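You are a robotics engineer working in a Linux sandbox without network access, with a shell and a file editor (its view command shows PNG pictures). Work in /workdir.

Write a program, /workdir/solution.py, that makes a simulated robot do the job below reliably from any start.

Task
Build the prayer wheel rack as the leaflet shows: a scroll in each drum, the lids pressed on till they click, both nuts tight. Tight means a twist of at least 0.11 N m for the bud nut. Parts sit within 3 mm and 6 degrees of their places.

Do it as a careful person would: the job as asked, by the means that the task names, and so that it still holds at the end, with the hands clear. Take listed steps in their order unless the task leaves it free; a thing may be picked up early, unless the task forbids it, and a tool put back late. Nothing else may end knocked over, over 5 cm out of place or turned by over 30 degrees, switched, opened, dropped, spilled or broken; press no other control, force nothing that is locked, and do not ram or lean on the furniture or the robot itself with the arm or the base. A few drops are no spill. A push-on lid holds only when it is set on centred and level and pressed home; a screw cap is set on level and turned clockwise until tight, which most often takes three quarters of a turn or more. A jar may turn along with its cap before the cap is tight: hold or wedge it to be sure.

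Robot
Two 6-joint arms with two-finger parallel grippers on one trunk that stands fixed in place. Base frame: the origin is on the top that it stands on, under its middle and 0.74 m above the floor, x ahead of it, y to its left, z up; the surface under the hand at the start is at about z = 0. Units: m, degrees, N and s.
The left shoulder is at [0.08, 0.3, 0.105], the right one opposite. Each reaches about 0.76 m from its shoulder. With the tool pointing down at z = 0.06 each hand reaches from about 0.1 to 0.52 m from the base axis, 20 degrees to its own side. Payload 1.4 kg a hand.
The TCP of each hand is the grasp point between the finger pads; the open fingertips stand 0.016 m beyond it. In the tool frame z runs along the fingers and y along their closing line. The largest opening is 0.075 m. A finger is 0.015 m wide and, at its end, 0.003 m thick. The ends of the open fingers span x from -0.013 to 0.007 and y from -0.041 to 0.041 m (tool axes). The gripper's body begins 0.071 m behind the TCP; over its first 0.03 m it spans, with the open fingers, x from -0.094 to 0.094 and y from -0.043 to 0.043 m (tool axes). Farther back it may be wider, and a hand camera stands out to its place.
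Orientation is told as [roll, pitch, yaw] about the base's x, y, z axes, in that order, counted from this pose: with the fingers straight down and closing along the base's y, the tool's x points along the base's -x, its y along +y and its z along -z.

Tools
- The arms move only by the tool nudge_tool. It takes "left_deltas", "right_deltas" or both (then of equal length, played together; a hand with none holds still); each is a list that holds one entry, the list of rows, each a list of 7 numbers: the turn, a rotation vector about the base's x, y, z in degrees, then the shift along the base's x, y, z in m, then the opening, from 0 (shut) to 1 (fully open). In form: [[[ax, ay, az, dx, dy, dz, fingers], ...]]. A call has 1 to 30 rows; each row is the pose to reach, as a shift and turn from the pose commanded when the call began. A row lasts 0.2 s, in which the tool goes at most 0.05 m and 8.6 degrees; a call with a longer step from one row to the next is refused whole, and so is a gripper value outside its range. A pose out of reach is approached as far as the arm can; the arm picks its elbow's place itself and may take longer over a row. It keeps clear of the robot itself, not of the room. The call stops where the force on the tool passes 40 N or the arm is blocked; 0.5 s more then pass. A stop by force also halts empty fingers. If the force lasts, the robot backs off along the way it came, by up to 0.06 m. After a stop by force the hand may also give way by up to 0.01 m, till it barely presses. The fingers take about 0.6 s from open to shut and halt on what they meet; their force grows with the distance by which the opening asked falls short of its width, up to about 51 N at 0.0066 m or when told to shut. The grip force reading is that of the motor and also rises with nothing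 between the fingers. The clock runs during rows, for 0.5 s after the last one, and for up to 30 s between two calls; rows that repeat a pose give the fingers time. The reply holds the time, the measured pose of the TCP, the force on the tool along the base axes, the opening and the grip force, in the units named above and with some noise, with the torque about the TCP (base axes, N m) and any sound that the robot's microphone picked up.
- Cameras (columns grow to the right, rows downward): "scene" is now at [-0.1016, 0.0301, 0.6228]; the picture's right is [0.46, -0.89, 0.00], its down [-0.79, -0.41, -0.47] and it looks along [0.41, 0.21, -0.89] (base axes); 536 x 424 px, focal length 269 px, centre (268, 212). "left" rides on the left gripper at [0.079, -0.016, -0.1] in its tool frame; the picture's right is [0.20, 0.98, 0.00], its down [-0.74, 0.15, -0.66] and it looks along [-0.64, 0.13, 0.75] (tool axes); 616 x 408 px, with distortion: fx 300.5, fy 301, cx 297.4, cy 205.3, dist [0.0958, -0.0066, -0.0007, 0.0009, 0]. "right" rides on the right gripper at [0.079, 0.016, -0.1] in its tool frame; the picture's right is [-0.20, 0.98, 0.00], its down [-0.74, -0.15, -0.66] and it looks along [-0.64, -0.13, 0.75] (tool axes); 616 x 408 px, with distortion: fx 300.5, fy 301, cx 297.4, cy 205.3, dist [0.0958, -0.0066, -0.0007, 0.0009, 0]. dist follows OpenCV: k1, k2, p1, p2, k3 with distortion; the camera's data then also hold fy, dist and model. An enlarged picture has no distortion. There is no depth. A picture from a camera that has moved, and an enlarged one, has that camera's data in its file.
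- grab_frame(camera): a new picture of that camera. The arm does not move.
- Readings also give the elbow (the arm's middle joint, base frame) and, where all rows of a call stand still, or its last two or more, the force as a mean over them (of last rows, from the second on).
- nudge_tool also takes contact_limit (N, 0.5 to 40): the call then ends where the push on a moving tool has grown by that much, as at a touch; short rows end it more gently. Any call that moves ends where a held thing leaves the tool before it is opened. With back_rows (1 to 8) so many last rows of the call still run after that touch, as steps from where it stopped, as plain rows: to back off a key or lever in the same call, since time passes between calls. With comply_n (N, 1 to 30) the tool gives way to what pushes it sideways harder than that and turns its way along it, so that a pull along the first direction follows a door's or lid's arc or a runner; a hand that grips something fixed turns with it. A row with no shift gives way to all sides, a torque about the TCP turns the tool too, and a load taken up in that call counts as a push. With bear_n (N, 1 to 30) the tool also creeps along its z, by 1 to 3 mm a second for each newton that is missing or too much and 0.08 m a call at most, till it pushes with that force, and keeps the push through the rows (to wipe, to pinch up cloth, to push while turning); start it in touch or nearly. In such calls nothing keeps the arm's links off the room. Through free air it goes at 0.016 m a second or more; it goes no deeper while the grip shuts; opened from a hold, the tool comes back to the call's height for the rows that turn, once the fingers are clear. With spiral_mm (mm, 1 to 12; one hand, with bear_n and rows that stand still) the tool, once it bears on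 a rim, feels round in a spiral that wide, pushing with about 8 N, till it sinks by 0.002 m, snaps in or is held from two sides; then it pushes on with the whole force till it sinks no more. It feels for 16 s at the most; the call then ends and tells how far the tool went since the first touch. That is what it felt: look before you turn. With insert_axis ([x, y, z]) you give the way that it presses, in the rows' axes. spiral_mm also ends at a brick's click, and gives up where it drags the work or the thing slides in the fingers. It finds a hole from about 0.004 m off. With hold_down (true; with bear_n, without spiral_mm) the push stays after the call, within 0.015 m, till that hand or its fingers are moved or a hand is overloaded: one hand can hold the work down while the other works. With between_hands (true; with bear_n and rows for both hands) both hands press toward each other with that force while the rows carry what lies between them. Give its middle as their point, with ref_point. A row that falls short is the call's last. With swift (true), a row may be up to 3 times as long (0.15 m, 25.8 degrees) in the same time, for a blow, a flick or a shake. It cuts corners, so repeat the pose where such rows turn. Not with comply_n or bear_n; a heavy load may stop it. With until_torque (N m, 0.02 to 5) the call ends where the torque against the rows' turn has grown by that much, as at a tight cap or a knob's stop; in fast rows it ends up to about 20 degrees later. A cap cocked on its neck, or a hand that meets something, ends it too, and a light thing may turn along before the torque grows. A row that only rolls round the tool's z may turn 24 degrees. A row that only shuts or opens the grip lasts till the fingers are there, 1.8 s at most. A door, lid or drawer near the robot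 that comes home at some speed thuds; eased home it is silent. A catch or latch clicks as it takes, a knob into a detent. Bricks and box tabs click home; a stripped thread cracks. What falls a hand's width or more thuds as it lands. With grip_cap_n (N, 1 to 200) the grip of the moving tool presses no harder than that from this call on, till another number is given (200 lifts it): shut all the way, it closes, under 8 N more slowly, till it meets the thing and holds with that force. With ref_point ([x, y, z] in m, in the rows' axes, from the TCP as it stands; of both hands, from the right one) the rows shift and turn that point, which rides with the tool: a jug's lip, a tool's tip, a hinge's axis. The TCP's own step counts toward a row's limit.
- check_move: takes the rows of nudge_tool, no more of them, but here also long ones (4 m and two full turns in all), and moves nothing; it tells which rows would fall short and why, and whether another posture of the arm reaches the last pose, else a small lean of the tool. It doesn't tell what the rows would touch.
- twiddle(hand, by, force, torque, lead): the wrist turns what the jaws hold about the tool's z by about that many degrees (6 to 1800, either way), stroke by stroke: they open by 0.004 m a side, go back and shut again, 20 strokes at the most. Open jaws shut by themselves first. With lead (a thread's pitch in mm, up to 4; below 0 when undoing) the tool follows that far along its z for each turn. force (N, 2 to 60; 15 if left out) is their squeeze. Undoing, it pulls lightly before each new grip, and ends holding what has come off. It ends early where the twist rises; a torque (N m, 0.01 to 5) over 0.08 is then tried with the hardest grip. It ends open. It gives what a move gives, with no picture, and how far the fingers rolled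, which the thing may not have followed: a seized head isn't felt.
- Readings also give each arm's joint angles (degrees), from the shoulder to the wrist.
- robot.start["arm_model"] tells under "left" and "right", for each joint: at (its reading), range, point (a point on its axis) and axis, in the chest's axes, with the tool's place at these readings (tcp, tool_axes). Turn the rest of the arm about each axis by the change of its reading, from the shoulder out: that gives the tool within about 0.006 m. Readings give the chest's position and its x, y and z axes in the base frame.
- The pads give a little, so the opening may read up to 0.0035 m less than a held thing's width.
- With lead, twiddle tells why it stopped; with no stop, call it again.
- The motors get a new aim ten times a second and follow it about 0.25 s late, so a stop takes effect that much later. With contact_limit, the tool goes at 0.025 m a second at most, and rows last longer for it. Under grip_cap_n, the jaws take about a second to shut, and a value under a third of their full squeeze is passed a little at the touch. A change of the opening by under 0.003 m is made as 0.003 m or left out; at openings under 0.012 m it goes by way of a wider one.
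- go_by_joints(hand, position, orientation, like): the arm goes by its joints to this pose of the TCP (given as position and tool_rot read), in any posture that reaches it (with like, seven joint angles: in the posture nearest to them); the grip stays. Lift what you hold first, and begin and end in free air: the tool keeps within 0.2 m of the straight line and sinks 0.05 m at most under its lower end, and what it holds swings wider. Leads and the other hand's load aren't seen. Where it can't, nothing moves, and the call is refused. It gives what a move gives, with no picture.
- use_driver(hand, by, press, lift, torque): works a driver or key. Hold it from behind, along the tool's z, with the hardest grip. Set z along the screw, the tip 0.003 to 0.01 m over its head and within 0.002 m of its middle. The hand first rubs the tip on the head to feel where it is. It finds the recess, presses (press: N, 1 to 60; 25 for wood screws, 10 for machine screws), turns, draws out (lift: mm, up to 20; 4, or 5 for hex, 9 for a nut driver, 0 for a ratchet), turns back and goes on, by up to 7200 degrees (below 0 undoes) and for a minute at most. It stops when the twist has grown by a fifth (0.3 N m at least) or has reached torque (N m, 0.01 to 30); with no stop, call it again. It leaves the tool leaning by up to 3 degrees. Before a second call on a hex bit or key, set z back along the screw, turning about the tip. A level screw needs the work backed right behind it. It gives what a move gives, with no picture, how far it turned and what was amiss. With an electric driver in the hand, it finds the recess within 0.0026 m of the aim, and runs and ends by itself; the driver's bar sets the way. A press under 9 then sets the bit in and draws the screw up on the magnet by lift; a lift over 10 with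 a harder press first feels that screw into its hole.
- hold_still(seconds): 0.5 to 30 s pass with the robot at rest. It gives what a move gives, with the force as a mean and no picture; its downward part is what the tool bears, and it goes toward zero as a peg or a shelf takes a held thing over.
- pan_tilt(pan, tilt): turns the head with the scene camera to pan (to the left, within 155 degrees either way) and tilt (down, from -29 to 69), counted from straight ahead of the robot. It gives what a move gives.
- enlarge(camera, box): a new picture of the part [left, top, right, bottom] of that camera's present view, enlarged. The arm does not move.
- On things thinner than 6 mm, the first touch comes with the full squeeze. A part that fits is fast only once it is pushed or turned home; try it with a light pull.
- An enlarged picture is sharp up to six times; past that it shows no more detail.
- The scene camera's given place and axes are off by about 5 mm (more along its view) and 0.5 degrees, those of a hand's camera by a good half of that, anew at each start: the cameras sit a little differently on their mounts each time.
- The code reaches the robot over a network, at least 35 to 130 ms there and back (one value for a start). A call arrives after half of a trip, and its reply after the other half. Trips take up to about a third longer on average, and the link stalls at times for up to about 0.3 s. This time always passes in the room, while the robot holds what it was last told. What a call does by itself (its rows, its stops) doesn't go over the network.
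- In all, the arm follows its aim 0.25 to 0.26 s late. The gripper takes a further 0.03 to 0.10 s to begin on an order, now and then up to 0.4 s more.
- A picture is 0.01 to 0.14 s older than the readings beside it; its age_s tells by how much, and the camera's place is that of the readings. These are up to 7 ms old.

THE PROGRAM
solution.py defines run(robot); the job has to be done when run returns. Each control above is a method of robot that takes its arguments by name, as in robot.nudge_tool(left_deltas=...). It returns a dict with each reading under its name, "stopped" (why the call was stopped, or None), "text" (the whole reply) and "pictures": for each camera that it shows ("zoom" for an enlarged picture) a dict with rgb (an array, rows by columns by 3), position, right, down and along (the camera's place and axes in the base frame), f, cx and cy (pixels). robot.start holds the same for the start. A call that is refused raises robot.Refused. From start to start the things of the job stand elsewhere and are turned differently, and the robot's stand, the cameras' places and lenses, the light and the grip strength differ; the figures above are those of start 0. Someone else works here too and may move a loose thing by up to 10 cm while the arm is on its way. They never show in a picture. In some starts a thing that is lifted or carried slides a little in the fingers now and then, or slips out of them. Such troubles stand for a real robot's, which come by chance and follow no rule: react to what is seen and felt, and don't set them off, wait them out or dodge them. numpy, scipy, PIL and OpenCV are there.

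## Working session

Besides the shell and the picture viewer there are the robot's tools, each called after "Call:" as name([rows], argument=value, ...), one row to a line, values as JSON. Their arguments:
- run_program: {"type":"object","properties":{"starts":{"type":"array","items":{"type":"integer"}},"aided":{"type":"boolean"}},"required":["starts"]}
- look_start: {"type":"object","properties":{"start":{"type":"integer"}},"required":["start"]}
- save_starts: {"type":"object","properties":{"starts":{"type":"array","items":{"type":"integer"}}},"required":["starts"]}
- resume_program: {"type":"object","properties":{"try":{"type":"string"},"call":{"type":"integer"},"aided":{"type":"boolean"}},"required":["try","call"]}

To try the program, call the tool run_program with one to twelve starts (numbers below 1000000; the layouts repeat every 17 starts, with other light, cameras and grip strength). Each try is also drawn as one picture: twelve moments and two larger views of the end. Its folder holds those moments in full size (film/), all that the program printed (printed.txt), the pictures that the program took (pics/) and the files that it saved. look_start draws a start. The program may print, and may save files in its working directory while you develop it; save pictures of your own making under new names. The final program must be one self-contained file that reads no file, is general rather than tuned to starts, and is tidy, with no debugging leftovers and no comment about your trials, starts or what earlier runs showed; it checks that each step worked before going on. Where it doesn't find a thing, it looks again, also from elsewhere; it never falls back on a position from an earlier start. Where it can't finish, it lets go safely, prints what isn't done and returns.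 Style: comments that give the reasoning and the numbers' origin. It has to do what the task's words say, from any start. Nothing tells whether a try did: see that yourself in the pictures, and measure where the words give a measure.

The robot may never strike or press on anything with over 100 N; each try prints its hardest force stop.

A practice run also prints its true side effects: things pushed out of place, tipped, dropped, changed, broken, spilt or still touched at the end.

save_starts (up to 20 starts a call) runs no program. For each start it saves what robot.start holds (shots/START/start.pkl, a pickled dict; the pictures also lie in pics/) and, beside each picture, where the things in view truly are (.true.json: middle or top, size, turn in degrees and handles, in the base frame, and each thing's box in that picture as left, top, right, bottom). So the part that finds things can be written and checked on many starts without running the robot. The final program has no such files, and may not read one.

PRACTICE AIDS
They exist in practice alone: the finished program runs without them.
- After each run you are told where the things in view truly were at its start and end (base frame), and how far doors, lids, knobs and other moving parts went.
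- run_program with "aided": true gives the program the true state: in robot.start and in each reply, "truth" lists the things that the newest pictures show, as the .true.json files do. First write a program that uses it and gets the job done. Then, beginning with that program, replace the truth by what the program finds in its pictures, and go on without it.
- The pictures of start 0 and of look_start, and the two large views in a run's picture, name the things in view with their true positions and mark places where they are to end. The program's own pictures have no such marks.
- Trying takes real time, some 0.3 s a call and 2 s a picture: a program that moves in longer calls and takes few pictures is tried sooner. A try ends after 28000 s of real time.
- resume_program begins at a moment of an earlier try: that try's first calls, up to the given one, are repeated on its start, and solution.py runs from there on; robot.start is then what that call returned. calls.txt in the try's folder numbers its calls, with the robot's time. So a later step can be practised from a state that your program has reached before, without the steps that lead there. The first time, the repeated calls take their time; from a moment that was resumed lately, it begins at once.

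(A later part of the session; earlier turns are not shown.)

View /workdir/dev/o.png

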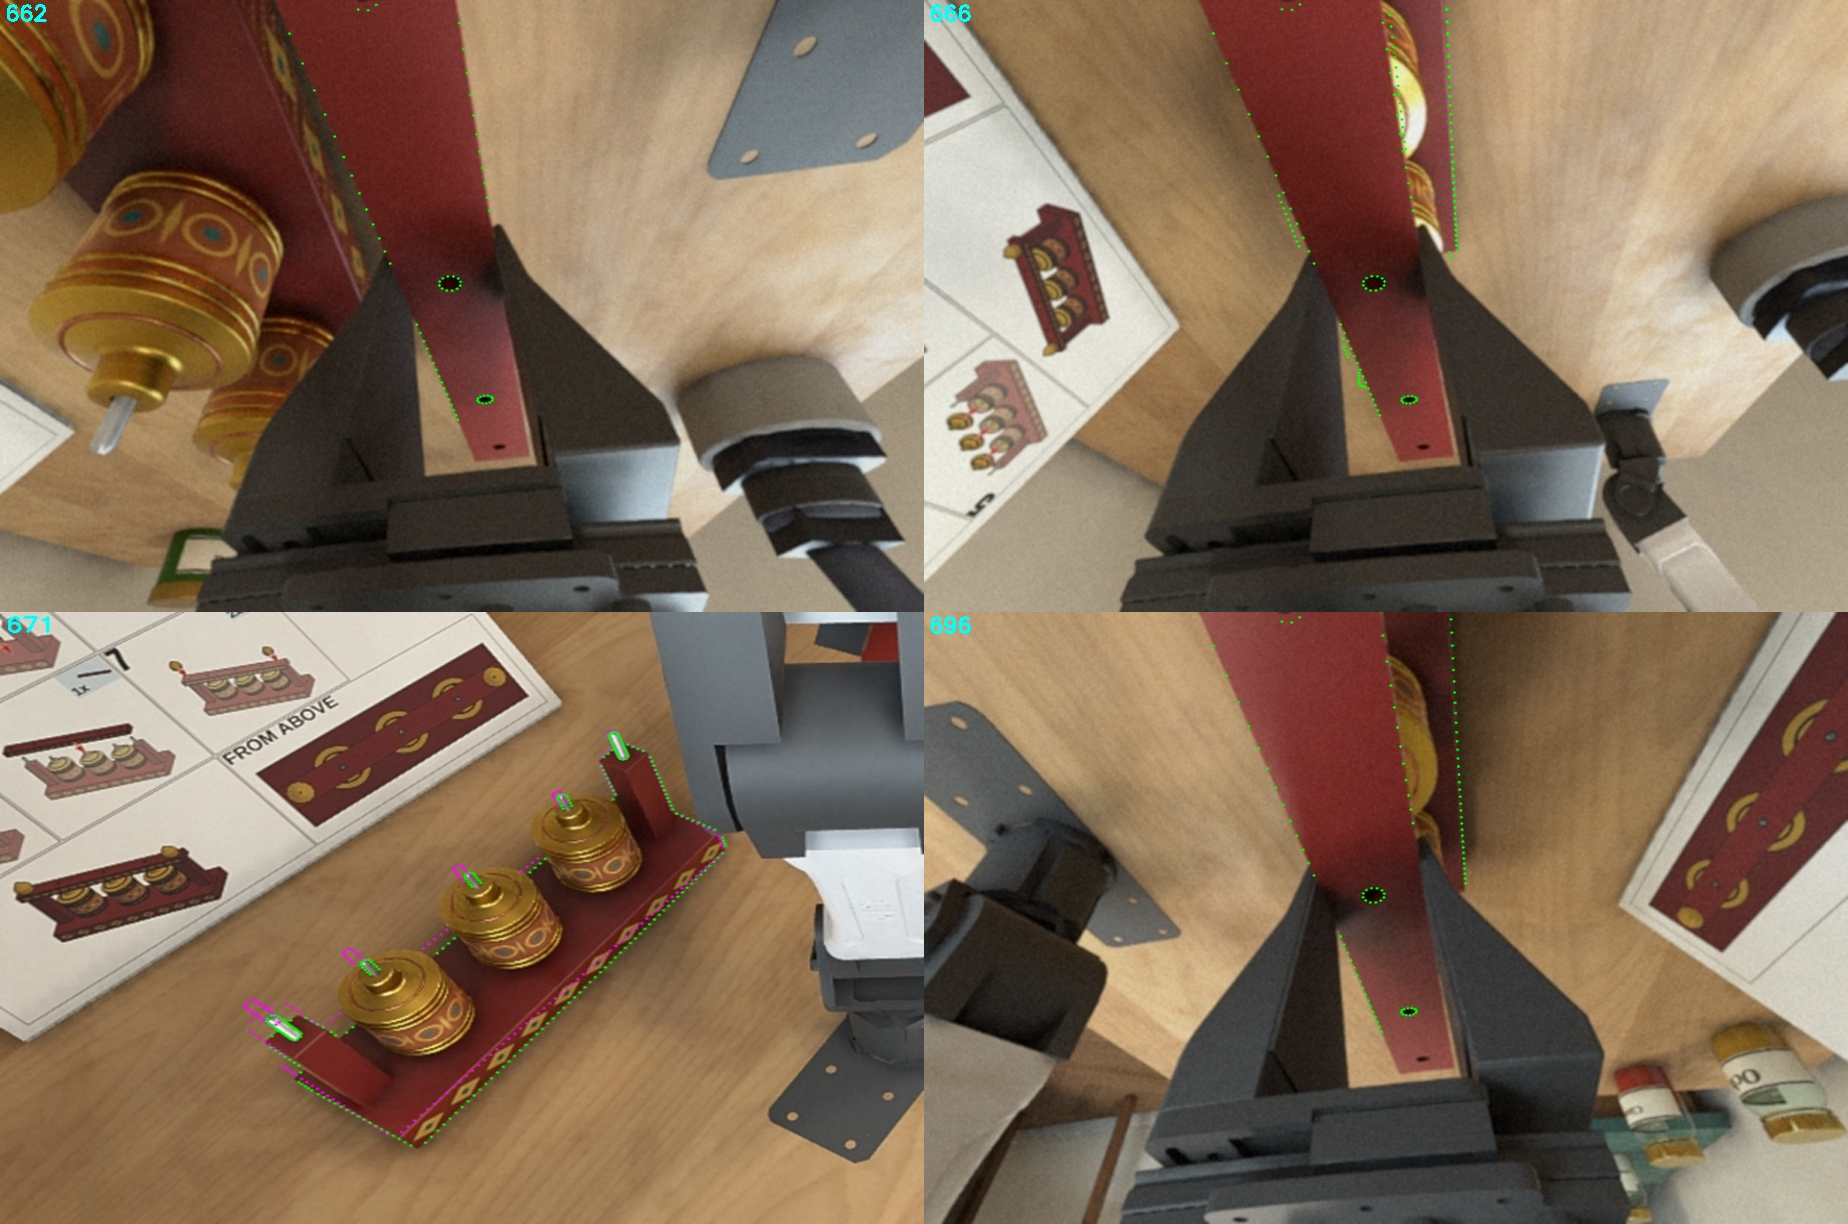

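```bash
cd /workdir && cat src/c_models.py; sed -n 1,235p src/b_vision.py
```

```text
# ---------------------------------------------------------------------------------------------
# The things of the job and the robot's body, in mm. The sizes were measured by fitting these very
# shapes to close pictures. A model's origin is the middle of its underside.
# ---------------------------------------------------------------------------------------------

SPINDLES, STUDS = (-76, 0, 76), (-128, 128)
BASE_TOP, SPINDLE_TOP, STUD_TOP = 26, 118, 131
NUT_ENTERS = 3.8  # how far a nut goes over its stud before the thread has to be turned
PRESSES = (8, 14, 20, 26, 31, 36)  # N; a lid takes 5 to 25, and the joints' friction some more
TURNS = 9  # at most; at a pitch of 1 mm the rest of the way takes about six
TIGHT = 0.19  # N m: the 0.11 that is asked for, and more than twice the readings' noise on top

SHAPES = {
    "stand": [Box((0, 0, 13.85), (290, 83.8, 24.3), bevel=2)]
    + [Box((x, 0, 66.25), (22.3, 22.3, 80.5), bevel=2) for x in STUDS]
    + [Turned([(2.7, 106.5), (2.7, 128.8), (1.6, 130.3)], "steel", x) for x in STUDS]
    + [Turned([(2.55, 26), (2.55, 114.8), (0.8, 117.7)], "steel", x, pitch=3) for x in SPINDLES],
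    "bush": [Turned([(10, 0), (10, 9)], "gold", pitch=1.2), Ring(4, 9)],
    "drum": [Turned([(26.85, 40.5), (26.85, 45.9), (25.75, 48.4)], "copper", bore=23.5),
             Turned([(25.35, 0), (26.85, 2.2), (26.85, 8)], "copper", bore=23.5),
             Turned([(25.75, 8), (25.75, 40.5)], "copper", bore=23.5), Ring(23.55, 48.4), Ring(3, 0, facing=-1)],
    "scroll": [Turned([(18.3, 0), (19.35, 1), (19.35, 36.1), (18, 37.4)], "gold"), Ring(3.45, 35.5)],
    "lid": [Turned([(26.95, 5.5), (26.95, 8.9), (9, 13.4)], "gold"), Turned([(22.1, 0), (23.3, 5.5)], "gold"),
            Turned([(9, 9), (9, 25), (7.65, 26)], "plain", pitch=1.5), Ring(3, 26), Ring(3, 0, facing=-1)],
    "rail": [Box((0, 0, 7.5), (290.3, 30.2, 15))] + [Ring(3.3, 15, x) for x in SPINDLES]
    + [Ring(3.7, 15, x) for x in STUDS],
    "nut": [Turned([(10.4, 0), (12.95, 3.2), (12.9, 11.8), (5.4, 21.8), (0.65, 27.3)], "gold", pitch=1.5),
            Ring(10.4, 0, facing=-1), Ring(3, 0, facing=-1)],
}


class Kind:
    """How one kind of part is held and where it goes. Lengths are given in mm, forces in N."""

    def __init__(self, name, places, seat, height, width, low, pad, grip, weight):
        self.name, self.places, self.grip, self.weight = name, places, grip, weight
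        self.seat, self.height = seat * MM, height * MM  # its underside on the stand; its height
        self.width, self.low = width * MM, low * MM  # width where it is held; fingertips' height
        self.pad = np.array([pad[0], 0, pad[1]]) * MM  # the point of the pads that meets its axis
        self.tip = (STUD_TOP if name in ("rail", "nut") else SPINDLE_TOP) * MM
        self.rest = self.tip - NUT_ENTERS * MM if name == "nut" else self.seat  # where it is let go


# In the leaflet's order. Drum and scroll are held high, so that they hang plumb and the scroll can
# be let well into its drum; a lid is held by its knob. The weights are from how far the arm sags.
KINDS = {kind.name: kind for kind in (
    Kind("bush", SPINDLES, 26, 9, 20, 2.5, (-1, 11), 20, 0.2),
    Kind("drum", SPINDLES, 35, 48, 52, 27, (-5, 5), 30, 1.2),
    Kind("scroll", SPINDLES, 38.2, 37, 38, 24, (-2, 10), 12, 0.45),
    Kind("lid", SPINDLES, 77, 26, 18, 15.5, (-1, 11), 30, 0.45),
    Kind("rail", (0,), 106.4, 15, 30, 3, (-2, 10), 45, 1.0),
    Kind("nut", STUDS, 121.4, 27, 25.5, 3, (-1, 11), 40, 0.7))}


def variant(kind, **changes):
    kind = copy.copy(kind)
    vars(kind).update(changes)
    return kind


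def tipped(name, waist, width, rights, rests):
    """A kind of part once it has fallen over. It is then held across its waist (a height on its axis).
    Tilted by less than rights it falls back upright; otherwise it comes to one of its other rests."""
    return variant(KINDS[name], waist=waist * MM, width=width * MM, rights=rights, rests=rests)


# The rests are the tilts of the profile's faces. A part tips where its middle passes over the edge
# of its underside; rights keeps some 5 degrees short of that.
TIPPED = {kind.name: kind for kind in (
    tipped("bush", 4.5, 20, 60, (90,)), tipped("drum", 24, 52, 43, (90, 180)), tipped("scroll", 18.7, 38, 40, (90,)),
    tipped("lid", 7.2, 54, 70, (138, 180)), tipped("nut", 7.5, 25.5, 38, (90, 128)))}
# What has rolled against something leaves no room for a finger there, and is taken by its ends.
# The fingers are flat for some 20 mm from their tips, and go no deeper than that.
ENDWISE = {name: variant(kind, width=kind.height, low=max(kind.width - 0.02, 2.5 * MM))
           for name, kind in TIPPED.items() if name in ("bush", "drum", "scroll")}


def lying(name, tilt):
    """The pose of a part whose top is tilted toward x, with its middle over the origin, touching z = 0."""
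    if not tilt:
        return np.eye(4)
    T = turn(1, tilt) @ shift(z=-KINDS[name].height / 2)
    corners = [(side * r, 0, z) for s in SHAPES[name] if isinstance(s, Turned) for r, z in zip(s.r, s.z) for side in (-1, 1)]
    return shift(z=-apply(T, corners)[:, 2].min()) @ T


def assembly(done):
    """The stand's shapes with those of the finished parts, given as (name, place). The rail serves
    as a landmark too; the others only hide things, for the drums' bright bands mislead a fit."""
    shapes = list(SHAPES["stand"])
    for name, place in done:
        if ({"bush": "drum", "scroll": "lid"}.get(name), place) not in done:  # else it is covered
            for shape in map(copy.copy, SHAPES[name]):
                shape.centre = shape.centre + (place * MM, 0, KINDS[name].seat)
                shape.colour = shape.colour if name == "rail" else None
                shapes.append(shape)
    return shapes


OPEN = 0.075
FINGER = [(15.5, -5.4, 5.5, 0, 2.8), (2.5, -17.5, 5.6, 0, 5.0), (-11.6, -30.1, 5.6, 0.85, 7.55),
          (-40.5, -56.7, 5.5, 2.7, 19.8), (-62, -85, 5.5, 3.5, 29)]


def finger_shapes(width):
    wedges = [Wedge(FINGER[i:i + 2], width, side, "black" if i < 3 else None)
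              for side in (-1, 1) for i in range(4)]
    return wedges + [Box((-38, 0, -80), (106, 70 + width / MM, 40), None)]


def chain(start, end, radius, count):
    """Balls (x, y, z, radius) along a line."""
    return np.c_[np.linspace(start, end, count), np.full(count, radius)]


def hand_balls(hand, width):
    """The hand as balls in tool axes. Their radii include a margin that grows away from the tips."""
    balls, table = [], np.array(FINGER)[::-1]
    for z in (15.5, 9, 2.5, -4, -11.6, -19, -26, -33, -40.5, -51, -62):
        back, front, _, thick = (np.interp(z, table[:, 0], table[:, k]) for k in range(1, 5))
        for side in (-1, 1):
            y = side * (width / 2 / MM + thick / 2)
            inset = min(thick / 2, (front - back) / 4)
            balls.append(chain((back + inset, y, z), (front - inset, y, z), thick / 2 + 0.5,
                               2 + int((front - back) / max(thick, 9))))
    balls += [chain((x, -36, -84), (x, 36, -84), 17, 5) for x in (-84, -64, -44, -24, -4)]
    balls += [chain((-44, 0, -120), (-44, 0, -165), 38, 3), chain((15, 0, -125), (65, 0, -115), 12, 4),
              [(89, -16 * SIDE[hand], -111, 25)]]  # motor, the camera's stalk, the camera
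    return np.vstack(balls) * MM


def part_balls(name):
    if name == "rail":
        return np.vstack([chain((-138, y, 7.5), (138, y, 7.5), 8.5, 15) for y in (-7, 7)]) * MM
    kind = KINDS[name]
    r = 0.027 if name == "lid" else kind.width / 2
    return np.array([(r * np.cos(a), r * np.sin(a), z, MM) for a in np.radians(range(0, 360, 45))
                     for z in (0, kind.height)] + [(0, 0, 0, MM)])


# The robot's own body, as large as it is taken to be by check_move, to whose answers these numbers
# were fitted: the arms' feet and columns, and the head's post, which leans back from the origin.
FEET = [Box((60, y, 0), (62, 203, 114), bevel=15) for y in (-300, 300)]
FIXED_BALLS = np.vstack([(60, y, z, r) for y in (-300, 300) for z, r in ((45, 34), (99, 56))]
                        + [chain((16, 0, 50), (-150, 0, 440), 22, 17), chain((-16, 0, 0), (-16, 0, 27), 58, 2)]) * MM


def link_balls(hand, q):
    """Balls for the upper arm (the first six), forearm and wrist; q may be an array of postures."""
    shoulder, elbow, pitch, yaw, tool = links(hand, q)
    pieces = [(shoulder, chain((-8, 0, 40), (-8, 0, 264), 41, 6)), (elbow, chain((-55, 0, 14), (-40, 0, 75), 48, 2)),
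              (elbow, chain((-32, 0, 120), (0, 0, 252), 45, 4)), (yaw, chain((0, 0, 0), (0, 0, 0), 45, 1))]
    return np.concatenate([carried(T, balls * MM) for T, balls in pieces], -2)


def carried(T, balls):
    points = apply(T, balls[:, :3])
    return np.concatenate([points, np.broadcast_to(balls[:, 3:], points.shape[:-1] + (1,))], -1)


# ---------------------------------------------------------------------------------------------
# Pictures, and shapes whose outlines are fitted to them
# ---------------------------------------------------------------------------------------------

FAR = 3.0
WOOD = np.array([0.26, 0.4])  # the table's colour in a camera of average cast


def sample(image, uv):
    """Bilinear samples of an image at an array of pixel positions."""
    flat = uv.reshape(-1, 2).astype(np.float32)
    if not len(flat):
        return np.zeros(uv.shape[:-1] + image.shape[2:])
    rows = np.pad(flat, ((0, -len(flat) % 1024), (0, 0))).reshape(-1, 1024, 2)
    out = cv2.remap(image, rows, None, cv2.INTER_LINEAR, borderMode=cv2.BORDER_REPLICATE)
    return out.reshape(-1, *image.shape[2:])[:len(flat)].reshape(uv.shape[:-1] + image.shape[2:])


class View:
    """A picture with its lens, and maps (0 to 1) of where it shows which material."""

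    def __init__(self, picture, cast=(0, 0)):
        self.picture = picture  #DEV
        self.rgb = cv2.GaussianBlur(picture["rgb"].astype(np.float32), (0, 0), 0.6)
        self.size = np.array(self.rgb.shape[1::-1])
        self.f = np.array([picture["f"], picture.get("fy", picture["f"])])
        self.centre = np.array([picture["cx"], picture["cy"]]) - 0.5  # as an index, not a corner
        self.dist = np.array(picture.get("dist", np.zeros(5)), float)
        self.told = shift(*picture["position"])
        axes = np.array([picture["right"], picture["down"], picture["along"]]).T
        self.told[:3, :3] = Rotation.from_matrix(axes).as_matrix()
        # Ratios of the channels don't depend on the brightness. With u = log R/G, v = log G/B, less
        # the camera's cast, the table is at WOOD, grey and white are near (0.05, 0.05), brass and
        # paper at v > 0.9, copper at u > 0.6 or, with a sheen, near u = v + 0.1, and lacquer at u > v + 0.2.
        self.hue = (-np.diff(np.log(self.rgb + 4)) - cast).astype(np.float32)
        u, v = self.hue[..., 0], self.hue[..., 1]
        gold = ramp(v, 0.55, 0.9)
        metal = np.maximum(gold, ramp(u, 0.4, 0.62) * ramp(v, 0.25, 0.45))
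        self.warmth, self.robot = u + v, np.full_like(u, FAR)  # how near the robot's body is
        self.maps = {"gold": gold, "metal": metal,
                     "copper": np.maximum(metal, ramp(np.abs(u - v - 0.12), 0.18, 0.08) * ramp(u, 0.3, 0.42)),
                     "red": ramp(u - v, 0.03, 0.22) * ramp(u, 0.08, 0.18),
                     "black": ramp(self.rgb[..., 0], 110, 70) * ramp(u + v, 0.75, 0.5),
                     "wall": ramp(u + v, 0.42, 0.34) * ramp(u, -0.08, 0),
                     "wood": ((np.abs(u - 0.28) < 0.17) & (np.abs(v - 0.42) < 0.2)).astype(np.float32)}

    def project(self, P):
        """Pixels of points given in the camera's axes."""
        depth = np.maximum(P[..., 2], 1e-3)
        x, y = P[..., 0] / depth, P[..., 1] / depth
        k1, k2, p1, p2, _ = self.dist
        r2 = np.minimum(x * x + y * y, 4)
        k = 1 + r2 * (k1 + k2 * r2)
        return np.stack([x * k + 2 * p1 * x * y + p2 * (r2 + 2 * x * x),
                         y * k + p1 * (r2 + 2 * y * y) + 2 * p2 * x * y], -1) * self.f + self.centre

    def on_level(self, camera, uv, z):
        """Where the ray of a pixel meets the level z, or None."""
        plain = np.reshape((uv - self.centre) / self.f, (1, 1, 2))
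        ray = camera[:3, :3] @ np.r_[cv2.undistortPoints(plain, np.eye(3), self.dist).ravel(), 1]
        return camera[:3, 3] + ray * (z - camera[2, 3]) / ray[2] if ray[2] < -0.1 else None

    def inside(self, uv, margin=2):
        return ((uv > margin) & (uv < self.size - 1 - margin)).all(-1)

    def shows(self, uv, depth):
        return self.inside(uv) & (sample(self.robot, uv) > depth) & (depth > 0.02)


# Each shape gives its outline as seen from an eye (points, and the outward normals of the planes
# of sight through them), and tells which points it hides from that eye. Shapes are given in mm.

class Box:
    def __init__(self, centre, size, colour="red", bevel=0):
        self.centre, self.half = np.multiply(centre, MM), np.multiply(size, MM / 2)
        self.colour, self.bevel = colour, bevel * MM

    def outline(self, eye):
        e, core, P, N = eye - self.centre, self.half - self.bevel, [], []
        for k, a, b in itertools.product(range(3), (-1, 1), (-1, 1)):
            i, j = (k + 1) % 3, (k + 2) % 3
            if (e[i] * a > self.half[i]) != (e[j] * b > self.half[j]):
                count = max(2, round(self.half[k] / (2.5 * MM)))
                Q = np.zeros((count, 3))
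                Q[:, k] = ((np.arange(count) + 0.5) / count * 2 - 1) * (core[k] - MM)
                Q[:, i], Q[:, j] = a * core[i], b * core[j]
                n = unit(np.cross(np.eye(3)[k], Q - e))
                N.append(n * np.sign(n[:, i] * a + n[:, j] * b)[:, None])
                P.append(self.centre + Q + self.bevel * N[-1])
        return np.vstack(P + [np.zeros((0, 3))]), np.vstack(N + [np.zeros((0, 3))])

    def hides(self, eye, P, grow):
        d = eye - P + 1e-12
        a, b = (self.centre - self.half - grow - P) / d, (self.centre + self.half + grow - P) / d
        near, far = np.minimum(a, b).max(1), np.maximum(a, b).min(1)
        return (far > near) & (far > 0) & (near < 1)

    def distance(self, P):
        d = np.abs(P - self.centre) - self.half + self.bevel
        return norm(np.maximum(d, 0), axis=-1) + np.minimum(d.max(-1), 0) - self.bevel


class Turned:
    """A convex body of revolution; the profile lists (radius, height) from the bottom up. One can
    look into it from above through its bore. Its outline has a point every pitch."""

    def __init__(self, profile, colour, x=0, pitch=2, bore=0):
        self.r, self.z, self.bore = *np.transpose(profile) * MM, bore * MM
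        self.centre, self.colour, self.pitch = np.array([x * MM, 0, 0]), colour, pitch * MM

    def outline(self, eye):
        e, r, z = eye - self.centre, self.r, self.z
        # Each face (bottom, the bands, top) is seen up to some angle round from the eye's side.
        # A band ends there in a straight edge; a corner ring shows between two such angles.
        n = np.vstack([[0, -1], unit(np.c_[np.diff(z), -np.diff(r)]), [0, 1]])
        cosine = (n[:, 0] * np.r_[r[0], r] - n[:, 1] * (e[2] - np.r_[z[0], z])) / np.maximum(
            n[:, 0] * norm(e[:2]), 1e-9)
        end, rows = np.arccos(np.clip(cosine, -1, 1)), []  # angle, radius, height, tangent
        for k in range(len(r)):
            count = round(abs(end[k + 1] - end[k]) * r[k] / self.pitch)
            rows += [(end[k] + (end[k + 1] - end[k]) * (i + 0.5) / count, r[k], z[k], 0, 1, 0)
                     for i in range(count)]
            if k + 1 < len(r) and abs(cosine[k + 1]) < 1:
                dr, dz = r[k + 1] - r[k], z[k + 1] - z[k]
                count = round(np.hypot(dr, dz) / self.pitch)
                rows += [(end[k + 1], r[k] + dr * (i + 0.5) / count, z[k] + dz * (i + 0.5) / count,
                          dr, 0, dz) for i in range(count)]
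        rows = np.reshape(rows, (-1, 6))
        rows = np.vstack([rows, rows * [-1, 1, 1, 1, 1, 1]])
        a = np.arctan2(e[1], e[0]) + rows[:, 0]
        out = np.c_[np.cos(a), np.sin(a), 0 * a]
        Q = rows[:, 1:2] * out + rows[:, 2:3] * UP
        N = unit(np.cross(rows[:, 3:4] * out + rows[:, 4:5] * np.cross(UP, out) + rows[:, 5:] * UP, Q - e))
        return self.centre + Q, N * np.sign(((Q - z.mean() * UP) * N).sum(1))[:, None]

    def beyond(self, p):
        """How far points, counted from its centre, lie outside the profile (negative inside)."""
        return np.hypot(p[..., 0], p[..., 1]) - np.interp(p[..., 2], self.z, self.r)

    def hides(self, eye, P, grow):
        p, d = P - self.centre, eye - P + 1e-12
        a, b = (d[:, :2] ** 2).sum(1), (p[:, :2] * d[:, :2]).sum(1)
        root = np.sqrt(np.maximum(b * b - a * ((p[:, :2] ** 2).sum(1) - (self.r.max() + grow) ** 2), 0))
        low, high = (self.z[0] - grow - p[:, 2]) / d[:, 2], (self.z[-1] + grow - p[:, 2]) / d[:, 2]
        near = np.maximum(np.maximum((-b - root) / a, np.minimum(low, high)), 0)
        far = np.minimum(np.minimum((-b + root) / a, np.maximum(low, high)), 1)
        t = near[:, None] + (far - near)[:, None] * np.linspace(0.03, 0.97, 7)
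        rays = p[:, None] + t[..., None] * d[:, None]
        solid = (self.beyond(rays) < grow) & (norm(rays[..., :2], axis=-1) > self.bore - grow)
        return (far > near) & solid.any(1)

    def distance(self, P):
        p = P - self.centre
        d = np.stack([self.beyond(p), np.maximum(self.z[0] - p[..., 2], p[..., 2] - self.z[-1])], -1)
        return norm(np.maximum(d, 0), axis=-1) + np.minimum(d.max(-1), 0)


class Ring:
    """A circle that shows as a plain edge from above (facing 1) or from below (facing -1)."""
    colour = "plain"

    def __init__(self, r, z, x=0, facing=1):
        self.r, self.centre, self.facing = r * MM, np.array([x, 0, z]) * MM, facing

    def outline(self, eye):
        count = max(12, round(np.pi * self.r / MM)) * int((eye - self.centre)[2] * self.facing > 0)
        a = np.linspace(0, 2 * np.pi, count, endpoint=False)
        out = np.c_[np.cos(a), np.sin(a), 0 * a]
        Q = self.centre + self.r * out
        N = unit(np.cross(np.cross(UP, out), Q - eye))
        return Q, N * np.sign((N * out).sum(1))[:, None]

    def hides(self, eye, P, grow):
        return np.zeros(len(P), bool)

    def distance(self, P):
        return np.ones(P.shape[:-1])


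class Wedge:
    """A length of one finger between two sections, each (z, x back, x front, y inside, y outside)."""

    def __init__(self, sections, width, side, colour):
        self.corners = np.array([[(back, inner, z), (front, inner, z), (front, outer, z), (back, outer, z)]
                                 for z, back, front, inner, outer in sections]) * MM
        self.corners[..., 1] = side * (self.corners[..., 1] + width / 2)
        a, b = self.corners
        self.middle, self.colour = self.corners.mean((0, 1)), colour
        normals = np.vstack([unit(np.cross(np.roll(a, -1, 0) - a, b - a)), UP, UP])
        points = np.vstack([a, a[0], b[0]])
        self.normals = normals * np.sign(((points - self.middle) * normals).sum(1))[:, None]
        self.levels = (self.normals * points).sum(1)

    def outline(self, eye):
        seen, (a, b) = self.normals @ eye > self.levels, self.corners
        lines = [(a[k], b[k]) for k in range(4) if seen[k] != seen[k - 1 if k else 3]]
        lines += [(a[k], a[(k + 1) % 4]) for k in range(4) if seen[k] != seen[4] and a[0, 2] > 0.015]
        P, N = [np.zeros((0, 3))], [np.zeros((0, 3))]
        for start, end in lines:
            count = max(2, round(norm(end - start) / (1.5 * MM)))
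            P.append(start + (end - start) * ((np.arange(count) + 0.5) / count)[:, None])
            n = unit(np.cross(end - start, P[-1] - eye))
            N.append(n * np.sign(((P[-1] - self.middle) * n).sum(1))[:, None])
        return np.vstack(P), np.vstack(N)

    def hides(self, eye, P, grow):
        rate = (eye - P) @ self.normals.T + 1e-12
        t = (self.levels + grow - P @ self.normals.T) / rate
        near, far = np.where(rate < 0, t, 0).max(1), np.where(rate > 0, t, 1).min(1)
        return far > np.maximum(near, 0)


def outline(shapes, T, others=()):
    """Visible outline points, normals and materials of a model that stands at T before the camera.
    others lists what may hide it, as (pose before the camera, shapes)."""
    eye = inv(T)[:3, 3]
    pieces = [(i, *shape.outline(eye)) for i, shape in enumerate(shapes) if shape.colour]
    P, N = np.vstack([p[1] for p in pieces]), np.vstack([p[2] for p in pieces])
    owner = np.concatenate([np.full(len(p[1]), p[0]) for p in pieces])
    C = np.array([shapes[i].colour for i in owner], str)
    before, keep = P + unit(eye - P) * 2 * MM, np.ones(len(P), bool)
    behind = P + 0.5 * (P - eye) + 1.2 * MM * N  # an edge doesn't show against its own material
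    for i, shape in enumerate(shapes):
        alike = (C == shape.colour) & (shape.colour in ("red", "copper", "gold"))
        keep &= (owner == i) | ~shape.hides(eye, np.where(alike[:, None], behind, before), 0.2 * MM)
    for pose, screen in others:
        far_eye, far_points = inv(pose)[:3, 3], apply(inv(pose) @ T, before)
        for shape in screen:
            keep &= ~shape.hides(far_eye, far_points, 0.6 * MM)
    return P[keep], N[keep], C[keep]


def in_pixels(view, T, P, N):
```

```bash
cd /workdir && sed -n 235,335p src/b_vision.py; sed -n 1,175p src/e_world.py
```

```text
def in_pixels(view, T, P, N):
    """Outline points in the picture: pixels, normals, pixels per step of the model, and if in view."""
    points, normals, tiny = apply(T, P), N @ T[:3, :3].T, 1e-5
    uv = view.project(points)
    along = unit(view.project(points + tiny * np.cross(normals, unit(points))) - uv)
    n = np.c_[along[:, 1], -along[:, 0]]
    rate = ((view.project(points + tiny * normals) - uv) * n).sum(1)[:, None] / tiny
    return uv, n * np.sign(rate), np.c_[np.cross(P, N), N] * np.abs(rate), view.shows(uv, points[:, 2])


def search(view, shapes, T, cov, others=(), seed=0, rounds=6, count=400):
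    """Coarse pose (model to camera): an annealed random search, within the covariance cov, for the
    outline that has the model's material on its inner side and not on its outer side."""
    rng, root, colour = np.random.default_rng(seed), np.linalg.cholesky(cov), shapes[0].colour
    X = np.zeros((1, 6))
    for level in range(rounds):
        best, width = T @ step(root @ X[0]), 0.5 ** level
        P, N, C = outline(shapes, best, others if level > 1 else ())
        pick = np.flatnonzero(C == colour)
        pick = pick[::max(1, len(pick) // 120)]
        uv, n, J, shown = in_pixels(view, best, P[pick], N[pick])
        if shown.sum() < 5:
            break
        doubt = np.sqrt(np.median(((J[shown] @ root) ** 2).sum(1))) * width
        blur = max(1.0, min(0.3 * doubt, 0.2 * np.ptp(uv[shown], axis=0).min()))
        if doubt < 0.7:
            break
        image = cv2.GaussianBlur(view.maps[colour], (0, 0), 0.7 * blur)
        X = np.vstack([X, X[rng.integers(len(X), size=count)] + rng.normal(size=(count, 6)) * width])
        D = X @ root.T
        R = T[:3, :3] @ Rotation.from_rotvec(D[:, :3]).as_matrix()
        U = view.project(P[pick] @ R.transpose(0, 2, 1) + apply(T, D[:, 3:])[:, None])
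        contrast = (sample(image, U - 1.3 * blur * n) - sample(image, U + 1.3 * blur * n)) * view.inside(U, 0)
        score = contrast.sum(1) / max(shown.sum(), 0.3 * len(pick)) - 0.004 * (X ** 2).sum(1)
        X = X[np.argsort(-score)[:count // (20 if level < rounds // 2 else 60)]]
    return T @ step(root @ X[0])


def edges(view, uv, n, C, reach):
    """The four likeliest edges along each normal: their offsets in pixels and their weights."""
    d = np.arange(-reach - 3, reach + 3.01, 0.5)
    line, across = uv[:, None] + d[:, None] * n[:, None], np.c_[-n[:, 1], n[:, 0]][:, None]
    rgb = sum(sample(view.rgb, line + k * across) for k in (-1.2, 0, 1.2)) / 3
    change, light = norm(rgb[:, 8:-4] - rgb[:, 4:-8], axis=2), rgb.mean(2) + 25
    inner, outer, fits = light[:, 2:-10], light[:, 10:-2], np.ones(change.shape)
    contrast, warmth = change / np.sqrt(inner * outer), sample(view.warmth, line)
    warmer = warmth[:, 2:-10] - warmth[:, 10:-2]
    for colour in set(C):
        k = C == colour
        if colour in view.maps:  # that material inside, and best another one outside
            m = sample(view.maps[colour], line[k])
            fits[k] = 0.25 * m[:, 1:-11] + 0.75 * np.clip(m[:, 1:-11] - m[:, 11:-1], -0.3, 1)
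        if colour in ("gold", "copper"):  # where metal mirrors something pale, it is still the warmer side
            fits[k] = np.maximum(fits[k], 0.5 * ramp(warmer[k], 0.15, 0.45))
        if colour == "copper":  # the drum's print pales at its very edge, so copper close by will do
            fits[k] = np.maximum(fits[k], 0.4 * (1 - m[:, 11:-1]) * m.max(1).mean())
        if colour == "steel":  # greyer than what lies behind it
            fits[k] = ramp(warmer[k], 0.02, -0.12)
    weight = np.maximum(fits, 0) * contrast / (contrast + 0.12) * view.inside(line[:, 6:-6], 1)
    before, here, after = change[:, :-2], change[:, 1:-1], change[:, 2:]
    weight = weight[:, 1:-1] * ((here >= before) & (here > after))
    offset = d[7:-7] + 0.25 * (before - after) / np.minimum(before - 2 * here + after, -1e-6)
    offset += (0.4 * (outer - inner) / (outer + inner))[:, 1:-1]  # blur lets the light side grow
    best = np.argsort(-weight, 1)[:, :4]
    return np.take_along_axis(offset, best, 1), np.take_along_axis(weight, best, 1)


def fit(view, shapes, T, prior, cov, others=()):
    """Fine pose from the edges near the outline at T, weighed against the pose prior (covariance
    cov). Returns the pose, its covariance, the share of the outline found and its point count."""
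    # A seventh unknown lets blur and shading swell the whole outline by some 0.3 pixels, which
    # would otherwise pass for nearness. In close views the model's own error outweighs the pixel.
    W, reaches = np.pad(inv(cov), (0, 1)) + np.diag([0] * 6 + [0.3 ** -2]), [7, 4, 3]
    fuzz = np.clip(0.25 * MM * view.f[0] / norm(T[:3, 3]), 1, 2.5)
    for _ in range(9):
        reach = fuzz * reaches[0]
        P, N, C = outline(shapes, T, others)
        uv, n, J, shown = in_pixels(view, T, P, N)
        if shown.sum() < 8:
            return T, cov, 0.0, 0
        offset, weight = edges(view, uv[shown], n[shown], C[shown], reach)
        J, x, off_prior = np.c_[J, C != "plain"][shown], np.zeros(7), np.r_[gap(prior, T), 0]
        for sigma in np.geomspace(0.45 * reach, 0.16 * reach, 6):
            w = weight * np.exp(-0.5 * ((offset - (J @ x)[:, None]) / sigma) ** 2)
            w /= w.sum(1, keepdims=True) + 0.08
            found = w.sum(1)
            # Neighbouring points err alike, so each counts as twice as noisy as it is.
            H = J.T @ (J * found[:, None]) / (2 * sigma) ** 2 + W
            x = np.linalg.solve(H, J.T @ (w * offset).sum(1) / (2 * sigma) ** 2 - W @ off_prior)
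        T = T @ step(x[:6])
        if np.abs(J[:, :6] @ x[:6]).max() < 0.3 * reach:  # settled at this reach
            reaches.pop(0)
            if not reaches:
                break
    fit.last = dict(P=P[shown], M=N[shown], C=C[shown], J=J, w=found, swell=x[6], sigma=sigma, res=(w * offset).sum(1) / np.maximum(found, 1e-9) - J @ x)  #DEV
    # The rail's long edges fit as well when it is shifted lengthwise, so its ends and holes have to
    # be found too. Mere grain passes for up to half of these small edges, hence the deduction.
    share, across = found.mean(), N[shown, 0] ** 2
    if shapes is SHAPES["rail"] and across.sum() > 1:
        share = min(share, found @ across / across.sum() - 0.1)
    return T, inv(H)[:6, :6], share, len(found)


# ---------------------------------------------------------------------------------------------
# Looking: finding the things, keeping track of them, and mapping what else stands on the table
# ---------------------------------------------------------------------------------------------

CELL = 0.01
GRID = np.stack([*np.meshgrid(np.arange(-0.35, 0.95, CELL), np.arange(-1.1, 1.1, CELL), indexing="ij"),
                 np.zeros((130, 220))], -1)
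ROUND = ("bush", "nut", "scroll", "lid", "drum")
EITHER_WAY_UP = ("bush", "scroll")
FOUND = 0.42  # the share of its outline by which a thing counts as seen; 0.6 to 0.9 is usual
# How far a thing may have moved since it was last seen; the smaller doubts are tried first.
ON_TABLE = (on_table(0.3), on_table(4, 1.5), on_table(40, 10))
IN_HAND = (spread((0.15, 0.3, 0.1), 0.15), spread((1.5, 6, 1), (4, 1, 4)), spread((3, 20, 2), (10, 1.5, 10)))


def from_bases(P):
    """Distance on the table to the nearer arm's base."""
    return np.hypot(P[..., 0] - 0.06, np.abs(P[..., 1]) - 0.3)


def settled(T):
    """A pose made level, and set on the table or on the stand's base, whichever is nearer."""
    return shift(*T[:2, 3], BASE_TOP * MM * (T[2, 3] > BASE_TOP / 2 * MM)) @ turn(2, heading(T[:3, 0]))


def disc(radius):
    return cv2.getStructuringElement(cv2.MORPH_ELLIPSE, (2 * int(radius) + 1,) * 2)


def silhouette(view, shapes, T):
    mask = np.zeros(view.size[::-1], np.uint8)
    for shape in shapes:
        points = apply(T, shape.outline(inv(T)[:3, 3])[0])
        points = points[points[:, 2] > 0.02]
        if len(points) > 2:
            uv = np.clip(view.project(points), -3000, 3000)
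            cv2.fillConvexPoly(mask, cv2.convexHull(np.round(uv).astype(np.int32)), 1)
    return mask


def colour_cast(picture):
    """By how much a camera shows the table, just in front of the robot, off its average colour."""
    view = View(picture)
    points = apply(inv(view.told), GRID[norm(GRID - (0.3, 0, 0), axis=-1) < 0.35])
    uv = view.project(points)
    uv = uv[view.shows(uv, points[:, 2]) & (sample(view.maps["wood"], uv) > 0.9)]
    return np.median(sample(view.hue, uv), 0) - WOOD if len(uv) > 30 else np.zeros(2)


class Rig:
    """The robot with what is known about it and about the table."""

    def __init__(self, robot):
        self.robot, self.belief = robot, Belief()
        self.arms = [Arm(self, hand) for hand in SIDE]
        self.head_mount = self.belief.add(spread(0.5, (5, 5, 8)))
        self.pan, self.clicked, self.chance = None, False, np.random.default_rng(0)
        self.stand, self.things, self.done = None, [], []
        self.fronts = []  # places where the clutter is known to be the leaflet's front
        self.lost = {}  # by name, where a part was last known to be before it fell or went missing
        self.casts = {name: colour_cast(robot.start["pictures"][name]) for name in ("scene", *SIDE)}
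        self.bare, self.covered, self.searched, self.pale, self.printed = np.zeros((5,) + GRID.shape[:2], bool)
        self.map_clutter()

    def call(self, name, **arguments):
        try:
            reply = getattr(self.robot, name)(**arguments)
        except self.robot.Refused as refusal:
            raise Setback(f"{name} was refused: {refusal}") from refusal
        count_call(name, reply)  #DEV
        self.clicked |= bool(re.search("snap|click", str(reply.get("heard"))))
        for arm in self.arms if "left_position" in reply else ():
            arm.take(reply)
        return reply

    def other(self, arm):
        return self.arms[arm is self.arms[0]]

    def loose(self, name=None):
        return [t for t in self.things if t.kind and not t.carrier and name in (None, t.name)]

    def seated(self, name):
        return [t for t in self.things if t.name == name and t.carrier is self.stand]

    def missing(self, name):
        return len(self.open_places(name)) > sum(t.name == name for t in self.things)

    def open_places(self, name):
        return [place for place in KINDS[name].places if (name, place) not in self.done]

    def lose(self, part, fell=False):
        """Strike a part off the list. If it fell, it may also have knocked a neighbour over."""
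        log("lost", part.name, part.middle())  #DEV
        self.things.remove(part)
        self.lost[part.name] = part.middle()
        for other in self.loose():
            other.doubtful |= other.name in ROUND and fell and norm((other.middle() - part.middle())[:2]) < 0.08

    def finish(self, part):
        """From now on a part counts as a piece of the stand."""
        self.things.remove(part)
        self.done.append((part.name, part.place))
        self.stand.shapes, self.clicked = assembly(self.done), False
        for arm in self.arms:
            arm.aim, arm.shunned = None, []

    def picture(self, arm=None, box=None):
        """A view from that arm's camera (or the scene camera). It holds until the robot moves."""
        name = arm.hand if arm else "scene"
        picture = (self.call("enlarge", camera=name, box=box)["pictures"]["zoom"] if box else
                   self.call("grab_frame", camera=name)["pictures"][name])
        if not self.casts[name].any():  # it hasn't had the table in view so far
            self.casts[name] = colour_cast(picture)
        view = View(picture, self.casts[name])
        view.arm, x = arm, lambda: self.belief.x
        if arm:
            view.slots = np.r_[arm.slots(), arm.mount]
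            view.camera = lambda: arm.pose() @ arm.lens @ step(x()[arm.mount])
        else:
            view.slots, view.camera = self.head_mount, lambda: view.told @ step(x()[self.head_mount])
        balls = [FIXED_BALLS] + [a.balls() if a is not arm else link_balls(a.hand, a.true(a.q))[:6] for a in self.arms]
        balls = carried(inv(view.camera()), np.vstack(balls))
        balls = balls[np.argsort(-balls[:, 2])]
        for (u, v), (_, _, depth, radius) in zip(view.project(balls[:, :3]), balls):
            if depth > 1.5 * radius and abs(u) + abs(v) < 5000:  # the links' corners stand out a little
                cv2.circle(view.robot, (int(u), int(v)), int(1.15 * view.f[0] * radius / depth), depth, -1)
        return view

    def closer(self, view, point, size):
        """The view enlarged to that far round a point, or the view itself where that gains little."""
        p = apply(inv(view.camera()), point)
        half = np.maximum(view.f[1] * size * norm(p) / p[2] ** 2 / view.size[1], 1 / 12) * view.size
        if p[2] < 0.05 or half[0] > 0.3 * view.size[0]:
            return view
        middle = np.clip(view.project(p), half + 1, view.size - half - 1)
        return self.picture(view.arm, [int(v) for v in np.r_[middle - half, middle + half]])

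    def screens(self, view, T, size, but=None):
        """What may hide something of that size at T before the camera."""
        to_camera, found = inv(view.camera()), []
        for thing in self.things:
            pose = to_camera @ thing.pose()
            apart = norm(unit(pose[:3, 3]) - unit(T[:3, 3]))
            if thing is not but and apart < 1.2 * (size / norm(T[:3, 3]) + thing.size / norm(pose[:3, 3])):
                found.append((pose, thing.shapes))
        if view.arm:
            found.append((to_camera @ view.arm.pose(), finger_shapes(view.arm.width)))
        return found

    def measure(self, view, shapes, pose, slots, others):
        """Fit shapes to a view near where they are expected. Returns the share of their outline
        that was found (0 for a fit that can't be right), and what there is to learn from it."""
        prior, J, cov = self.belief.predict(pose, slots)

        def merit(found):
            d = gap(prior, found[0])
            return found[2] * min(found[3] / 40, 1) - 0.002 * d @ inv(cov) @ d

        best = fit(view, shapes, prior, prior, cov, others)
        blur = np.sqrt(np.trace(cov[3:, 3:])) * view.f[0] / norm(prior[:3, 3])  # in pixels
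        for seed in range(int(np.clip(blur / 2.5, best[2] < 0.7, 4))):  # one search alone can go astray
            start = search(view, shapes, prior, 2 * cov, others, seed)
            best = max(best, fit(view, shapes, start, prior, cov, others), key=merit)
        T, after, share, count = best
        d = gap(prior, T)
        share *= min(count / 22, 1) * (d @ inv(cov) @ d < 36) * (norm(d[3:]) < 0.125)  # things are moved by 0.1 at most
        show_fit(view, shapes, prior, T, others, cov, after, share, count, share > FOUND)  #DEV
        return share, (pose, J, cov, T, after)

    def observe(self, view, thing, *doubts):
        """Find a thing in a view, allowing in turn for its having shifted by each of the doubts.
        A wider search finds false matches more easily, so it has to do clearly better."""
        def pose():
```

```bash
cd /workdir && sed -n 175,215p src/e_world.py; for r in runs/03[1-6]*; do echo $r $(grep -c "threaded rail" $r/log.txt) $(grep -A1 "align stand" $r/log.txt | grep "ERR rail" | head -1 | awk '{print $1}'); done; grep -n "def load_fit" -A14 dev/lib.py; grep -n "def load_pic" -A6 dev/lib.py; grep -n "def sheet" -A6 dev/lib.py
```

```text
        def pose():
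            return thing.seen(view.camera())

        others, known = self.screens(view, pose(), thing.size, thing), self.belief.P
        best = FOUND, known, None
        for level, doubt in enumerate(doubts or (0.0,)):
            if best[0] < 0.62:
                self.belief.P = known.copy()
                self.belief.loosen(thing.slot, doubt)
                share, lesson = self.measure(view, thing.shapes, pose, np.r_[view.slots, thing.slots(), thing.bias], others)
                if share > best[0] + (0.2 if best[2] else 0.12 * bool(level)):
                    best = share, self.belief.P, lesson
        self.belief.P = best[1]
        if best[2]:
            self.belief.learn(*best[2])
        return bool(best[2])

    def in_sight(self, view, thing):
        """Whether most of a thing's outline should show in a view."""
        T = inv(view.camera()) @ thing.pose()
        P, N, _ = outline(thing.shapes, T, self.screens(view, T, thing.size, thing))
        return T[2, 3] > 0.05 and in_pixels(view, T, P, N)[3].sum() > 0.6 * len(outline(thing.shapes, T)[0])

    def observe_landmarks(self, view):
        """Things whose places are known tell where a hand's camera truly is."""
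        for thing in [self.stand] + self.loose():
            if not thing.doubtful and self.in_sight(view, thing) and norm((thing.pose() - view.camera())[:3, 3]) < 0.6:
                self.observe(view, thing)

    def observe_fingers(self, view):
        """The fingers in their own camera's picture tell how the camera sits on the hand."""
        arm = view.arm
        share, lesson = self.measure(view, finger_shapes(arm.width), lambda: inv(view.camera()) @ arm.pose(), arm.mount, ())
        if share > 0.6:
            self.belief.learn(*lesson)

    def from_stand(self, point):
        """How far from the stand's base a point is, seen from above; below 0 over it."""
        return SHAPES["stand"][0].distance(apply(inv(self.stand.pose()), np.r_[point[:2], BASE_TOP / 2 * MM]))

    def explained(self, view, margin=3 * MM, but_base=False):
runs/031_start154 1 789
runs/031_start156 1 749
runs/031_start159 2 723
runs/031_start160 4 994
runs/031_start185 0
runs/031_start186 1 755
runs/032_start185 1 734
runs/033_start163 1 691
runs/033_start164 6 685
runs/033_start166 1 714
runs/033_start167 2 763
runs/033_start174 1 780
runs/033_start195 0
runs/034_start195 0
runs/035_start195 8 1066
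runs/036_start187 1 718
runs/036_start189 11 696
runs/036_start192 1 780
runs/036_start196 3 787
runs/036_start198 3 738
runs/036_start203 1 833
47:def load_fit(f,balanced=True):
48-    pic,name,prior,T,cov,oth,share,good=pickle.load(open(f,'rb')); pic['rgb']=cv2.imdecode(pic['rgb'],1); vw=View(pic,cast_of(f) if balanced else (0,0))
49-    S=lambda s: assembly(pic.get('done',[])) if s=='stand' else SHAPES[s] if isinstance(s,str) else finger_shapes(s)
50-    return vw,S(name) if name!='fingers' else None,prior,T,cov,[(p,S(s)) for p,s in oth]
51-def marks(vw,T,k=2,crop=None):
52-    im=cv2.resize(vw.picture['rgb'][:,:,::-1],None,fx=k,fy=k,interpolation=cv2.INTER_CUBIC); Fl=fit.last
53-    for p,w in zip(vw.project(apply(T,Fl['P'])),Fl['w']): cv2.circle(im,tuple(int(x) for x in np.round(((p+.5)*k-.5)*8)),10,(0,255,0) if w>.5 else (255,0,255),-1,cv2.LINE_AA,3)
54-    return im if crop is None else im[int(crop[1]*k):int(crop[3]*k),int(crop[0]*k):int(crop[2]*k)]
55-def load_pic(run,name):
56-    j=json.load(open(f'/workdir/runs/{run}/pics/{name}.json')); j['rgb']=cv2.imread(f'/workdir/runs/{run}/pics/{name}.png')[:,:,::-1].copy(); return j
57-def load_ck(run,n):
58-    import gzip; return load_rig(None,pickle.load(gzip.open(f'/workdir/runs/{run}/ck/{n}.pkl.gz')))
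59-def pic_names(run):
60-    L=[l.split() for l in open(f'/workdir/runs/{run}/calls.txt')]
61-    pics=sorted(glob.glob(f'/workdir/runs/{run}/pics/*.png'),key=lambda f:int(os.path.basename(f).split('_')[0]))[3:]
55:def load_pic(run,name):
56-    j=json.load(open(f'/workdir/runs/{run}/pics/{name}.json')); j['rgb']=cv2.imread(f'/workdir/runs/{run}/pics/{name}.png')[:,:,::-1].copy(); return j
57-def load_ck(run,n):
58-    import gzip; return load_rig(None,pickle.load(gzip.open(f'/workdir/runs/{run}/ck/{n}.pkl.gz')))
59-def pic_names(run):
60-    L=[l.split() for l in open(f'/workdir/runs/{run}/calls.txt')]
61-    pics=sorted(glob.glob(f'/workdir/runs/{run}/pics/*.png'),key=lambda f:int(os.path.basename(f).split('_')[0]))[3:]
63:def sheet(ims,cols,out='/tmp/o.png'):
64-    h,w=max(i.shape[0] for i in ims),max(i.shape[1] for i in ims); S=np.zeros((h*((len(ims)+cols-1)//cols),w*cols,3),np.uint8)
65-    for k,i in enumerate(ims): S[k//cols*h:k//cols*h+i.shape[0],k%cols*w:k%cols*w+i.shape[1]]=i
66-    cv2.imwrite(out,S)
```

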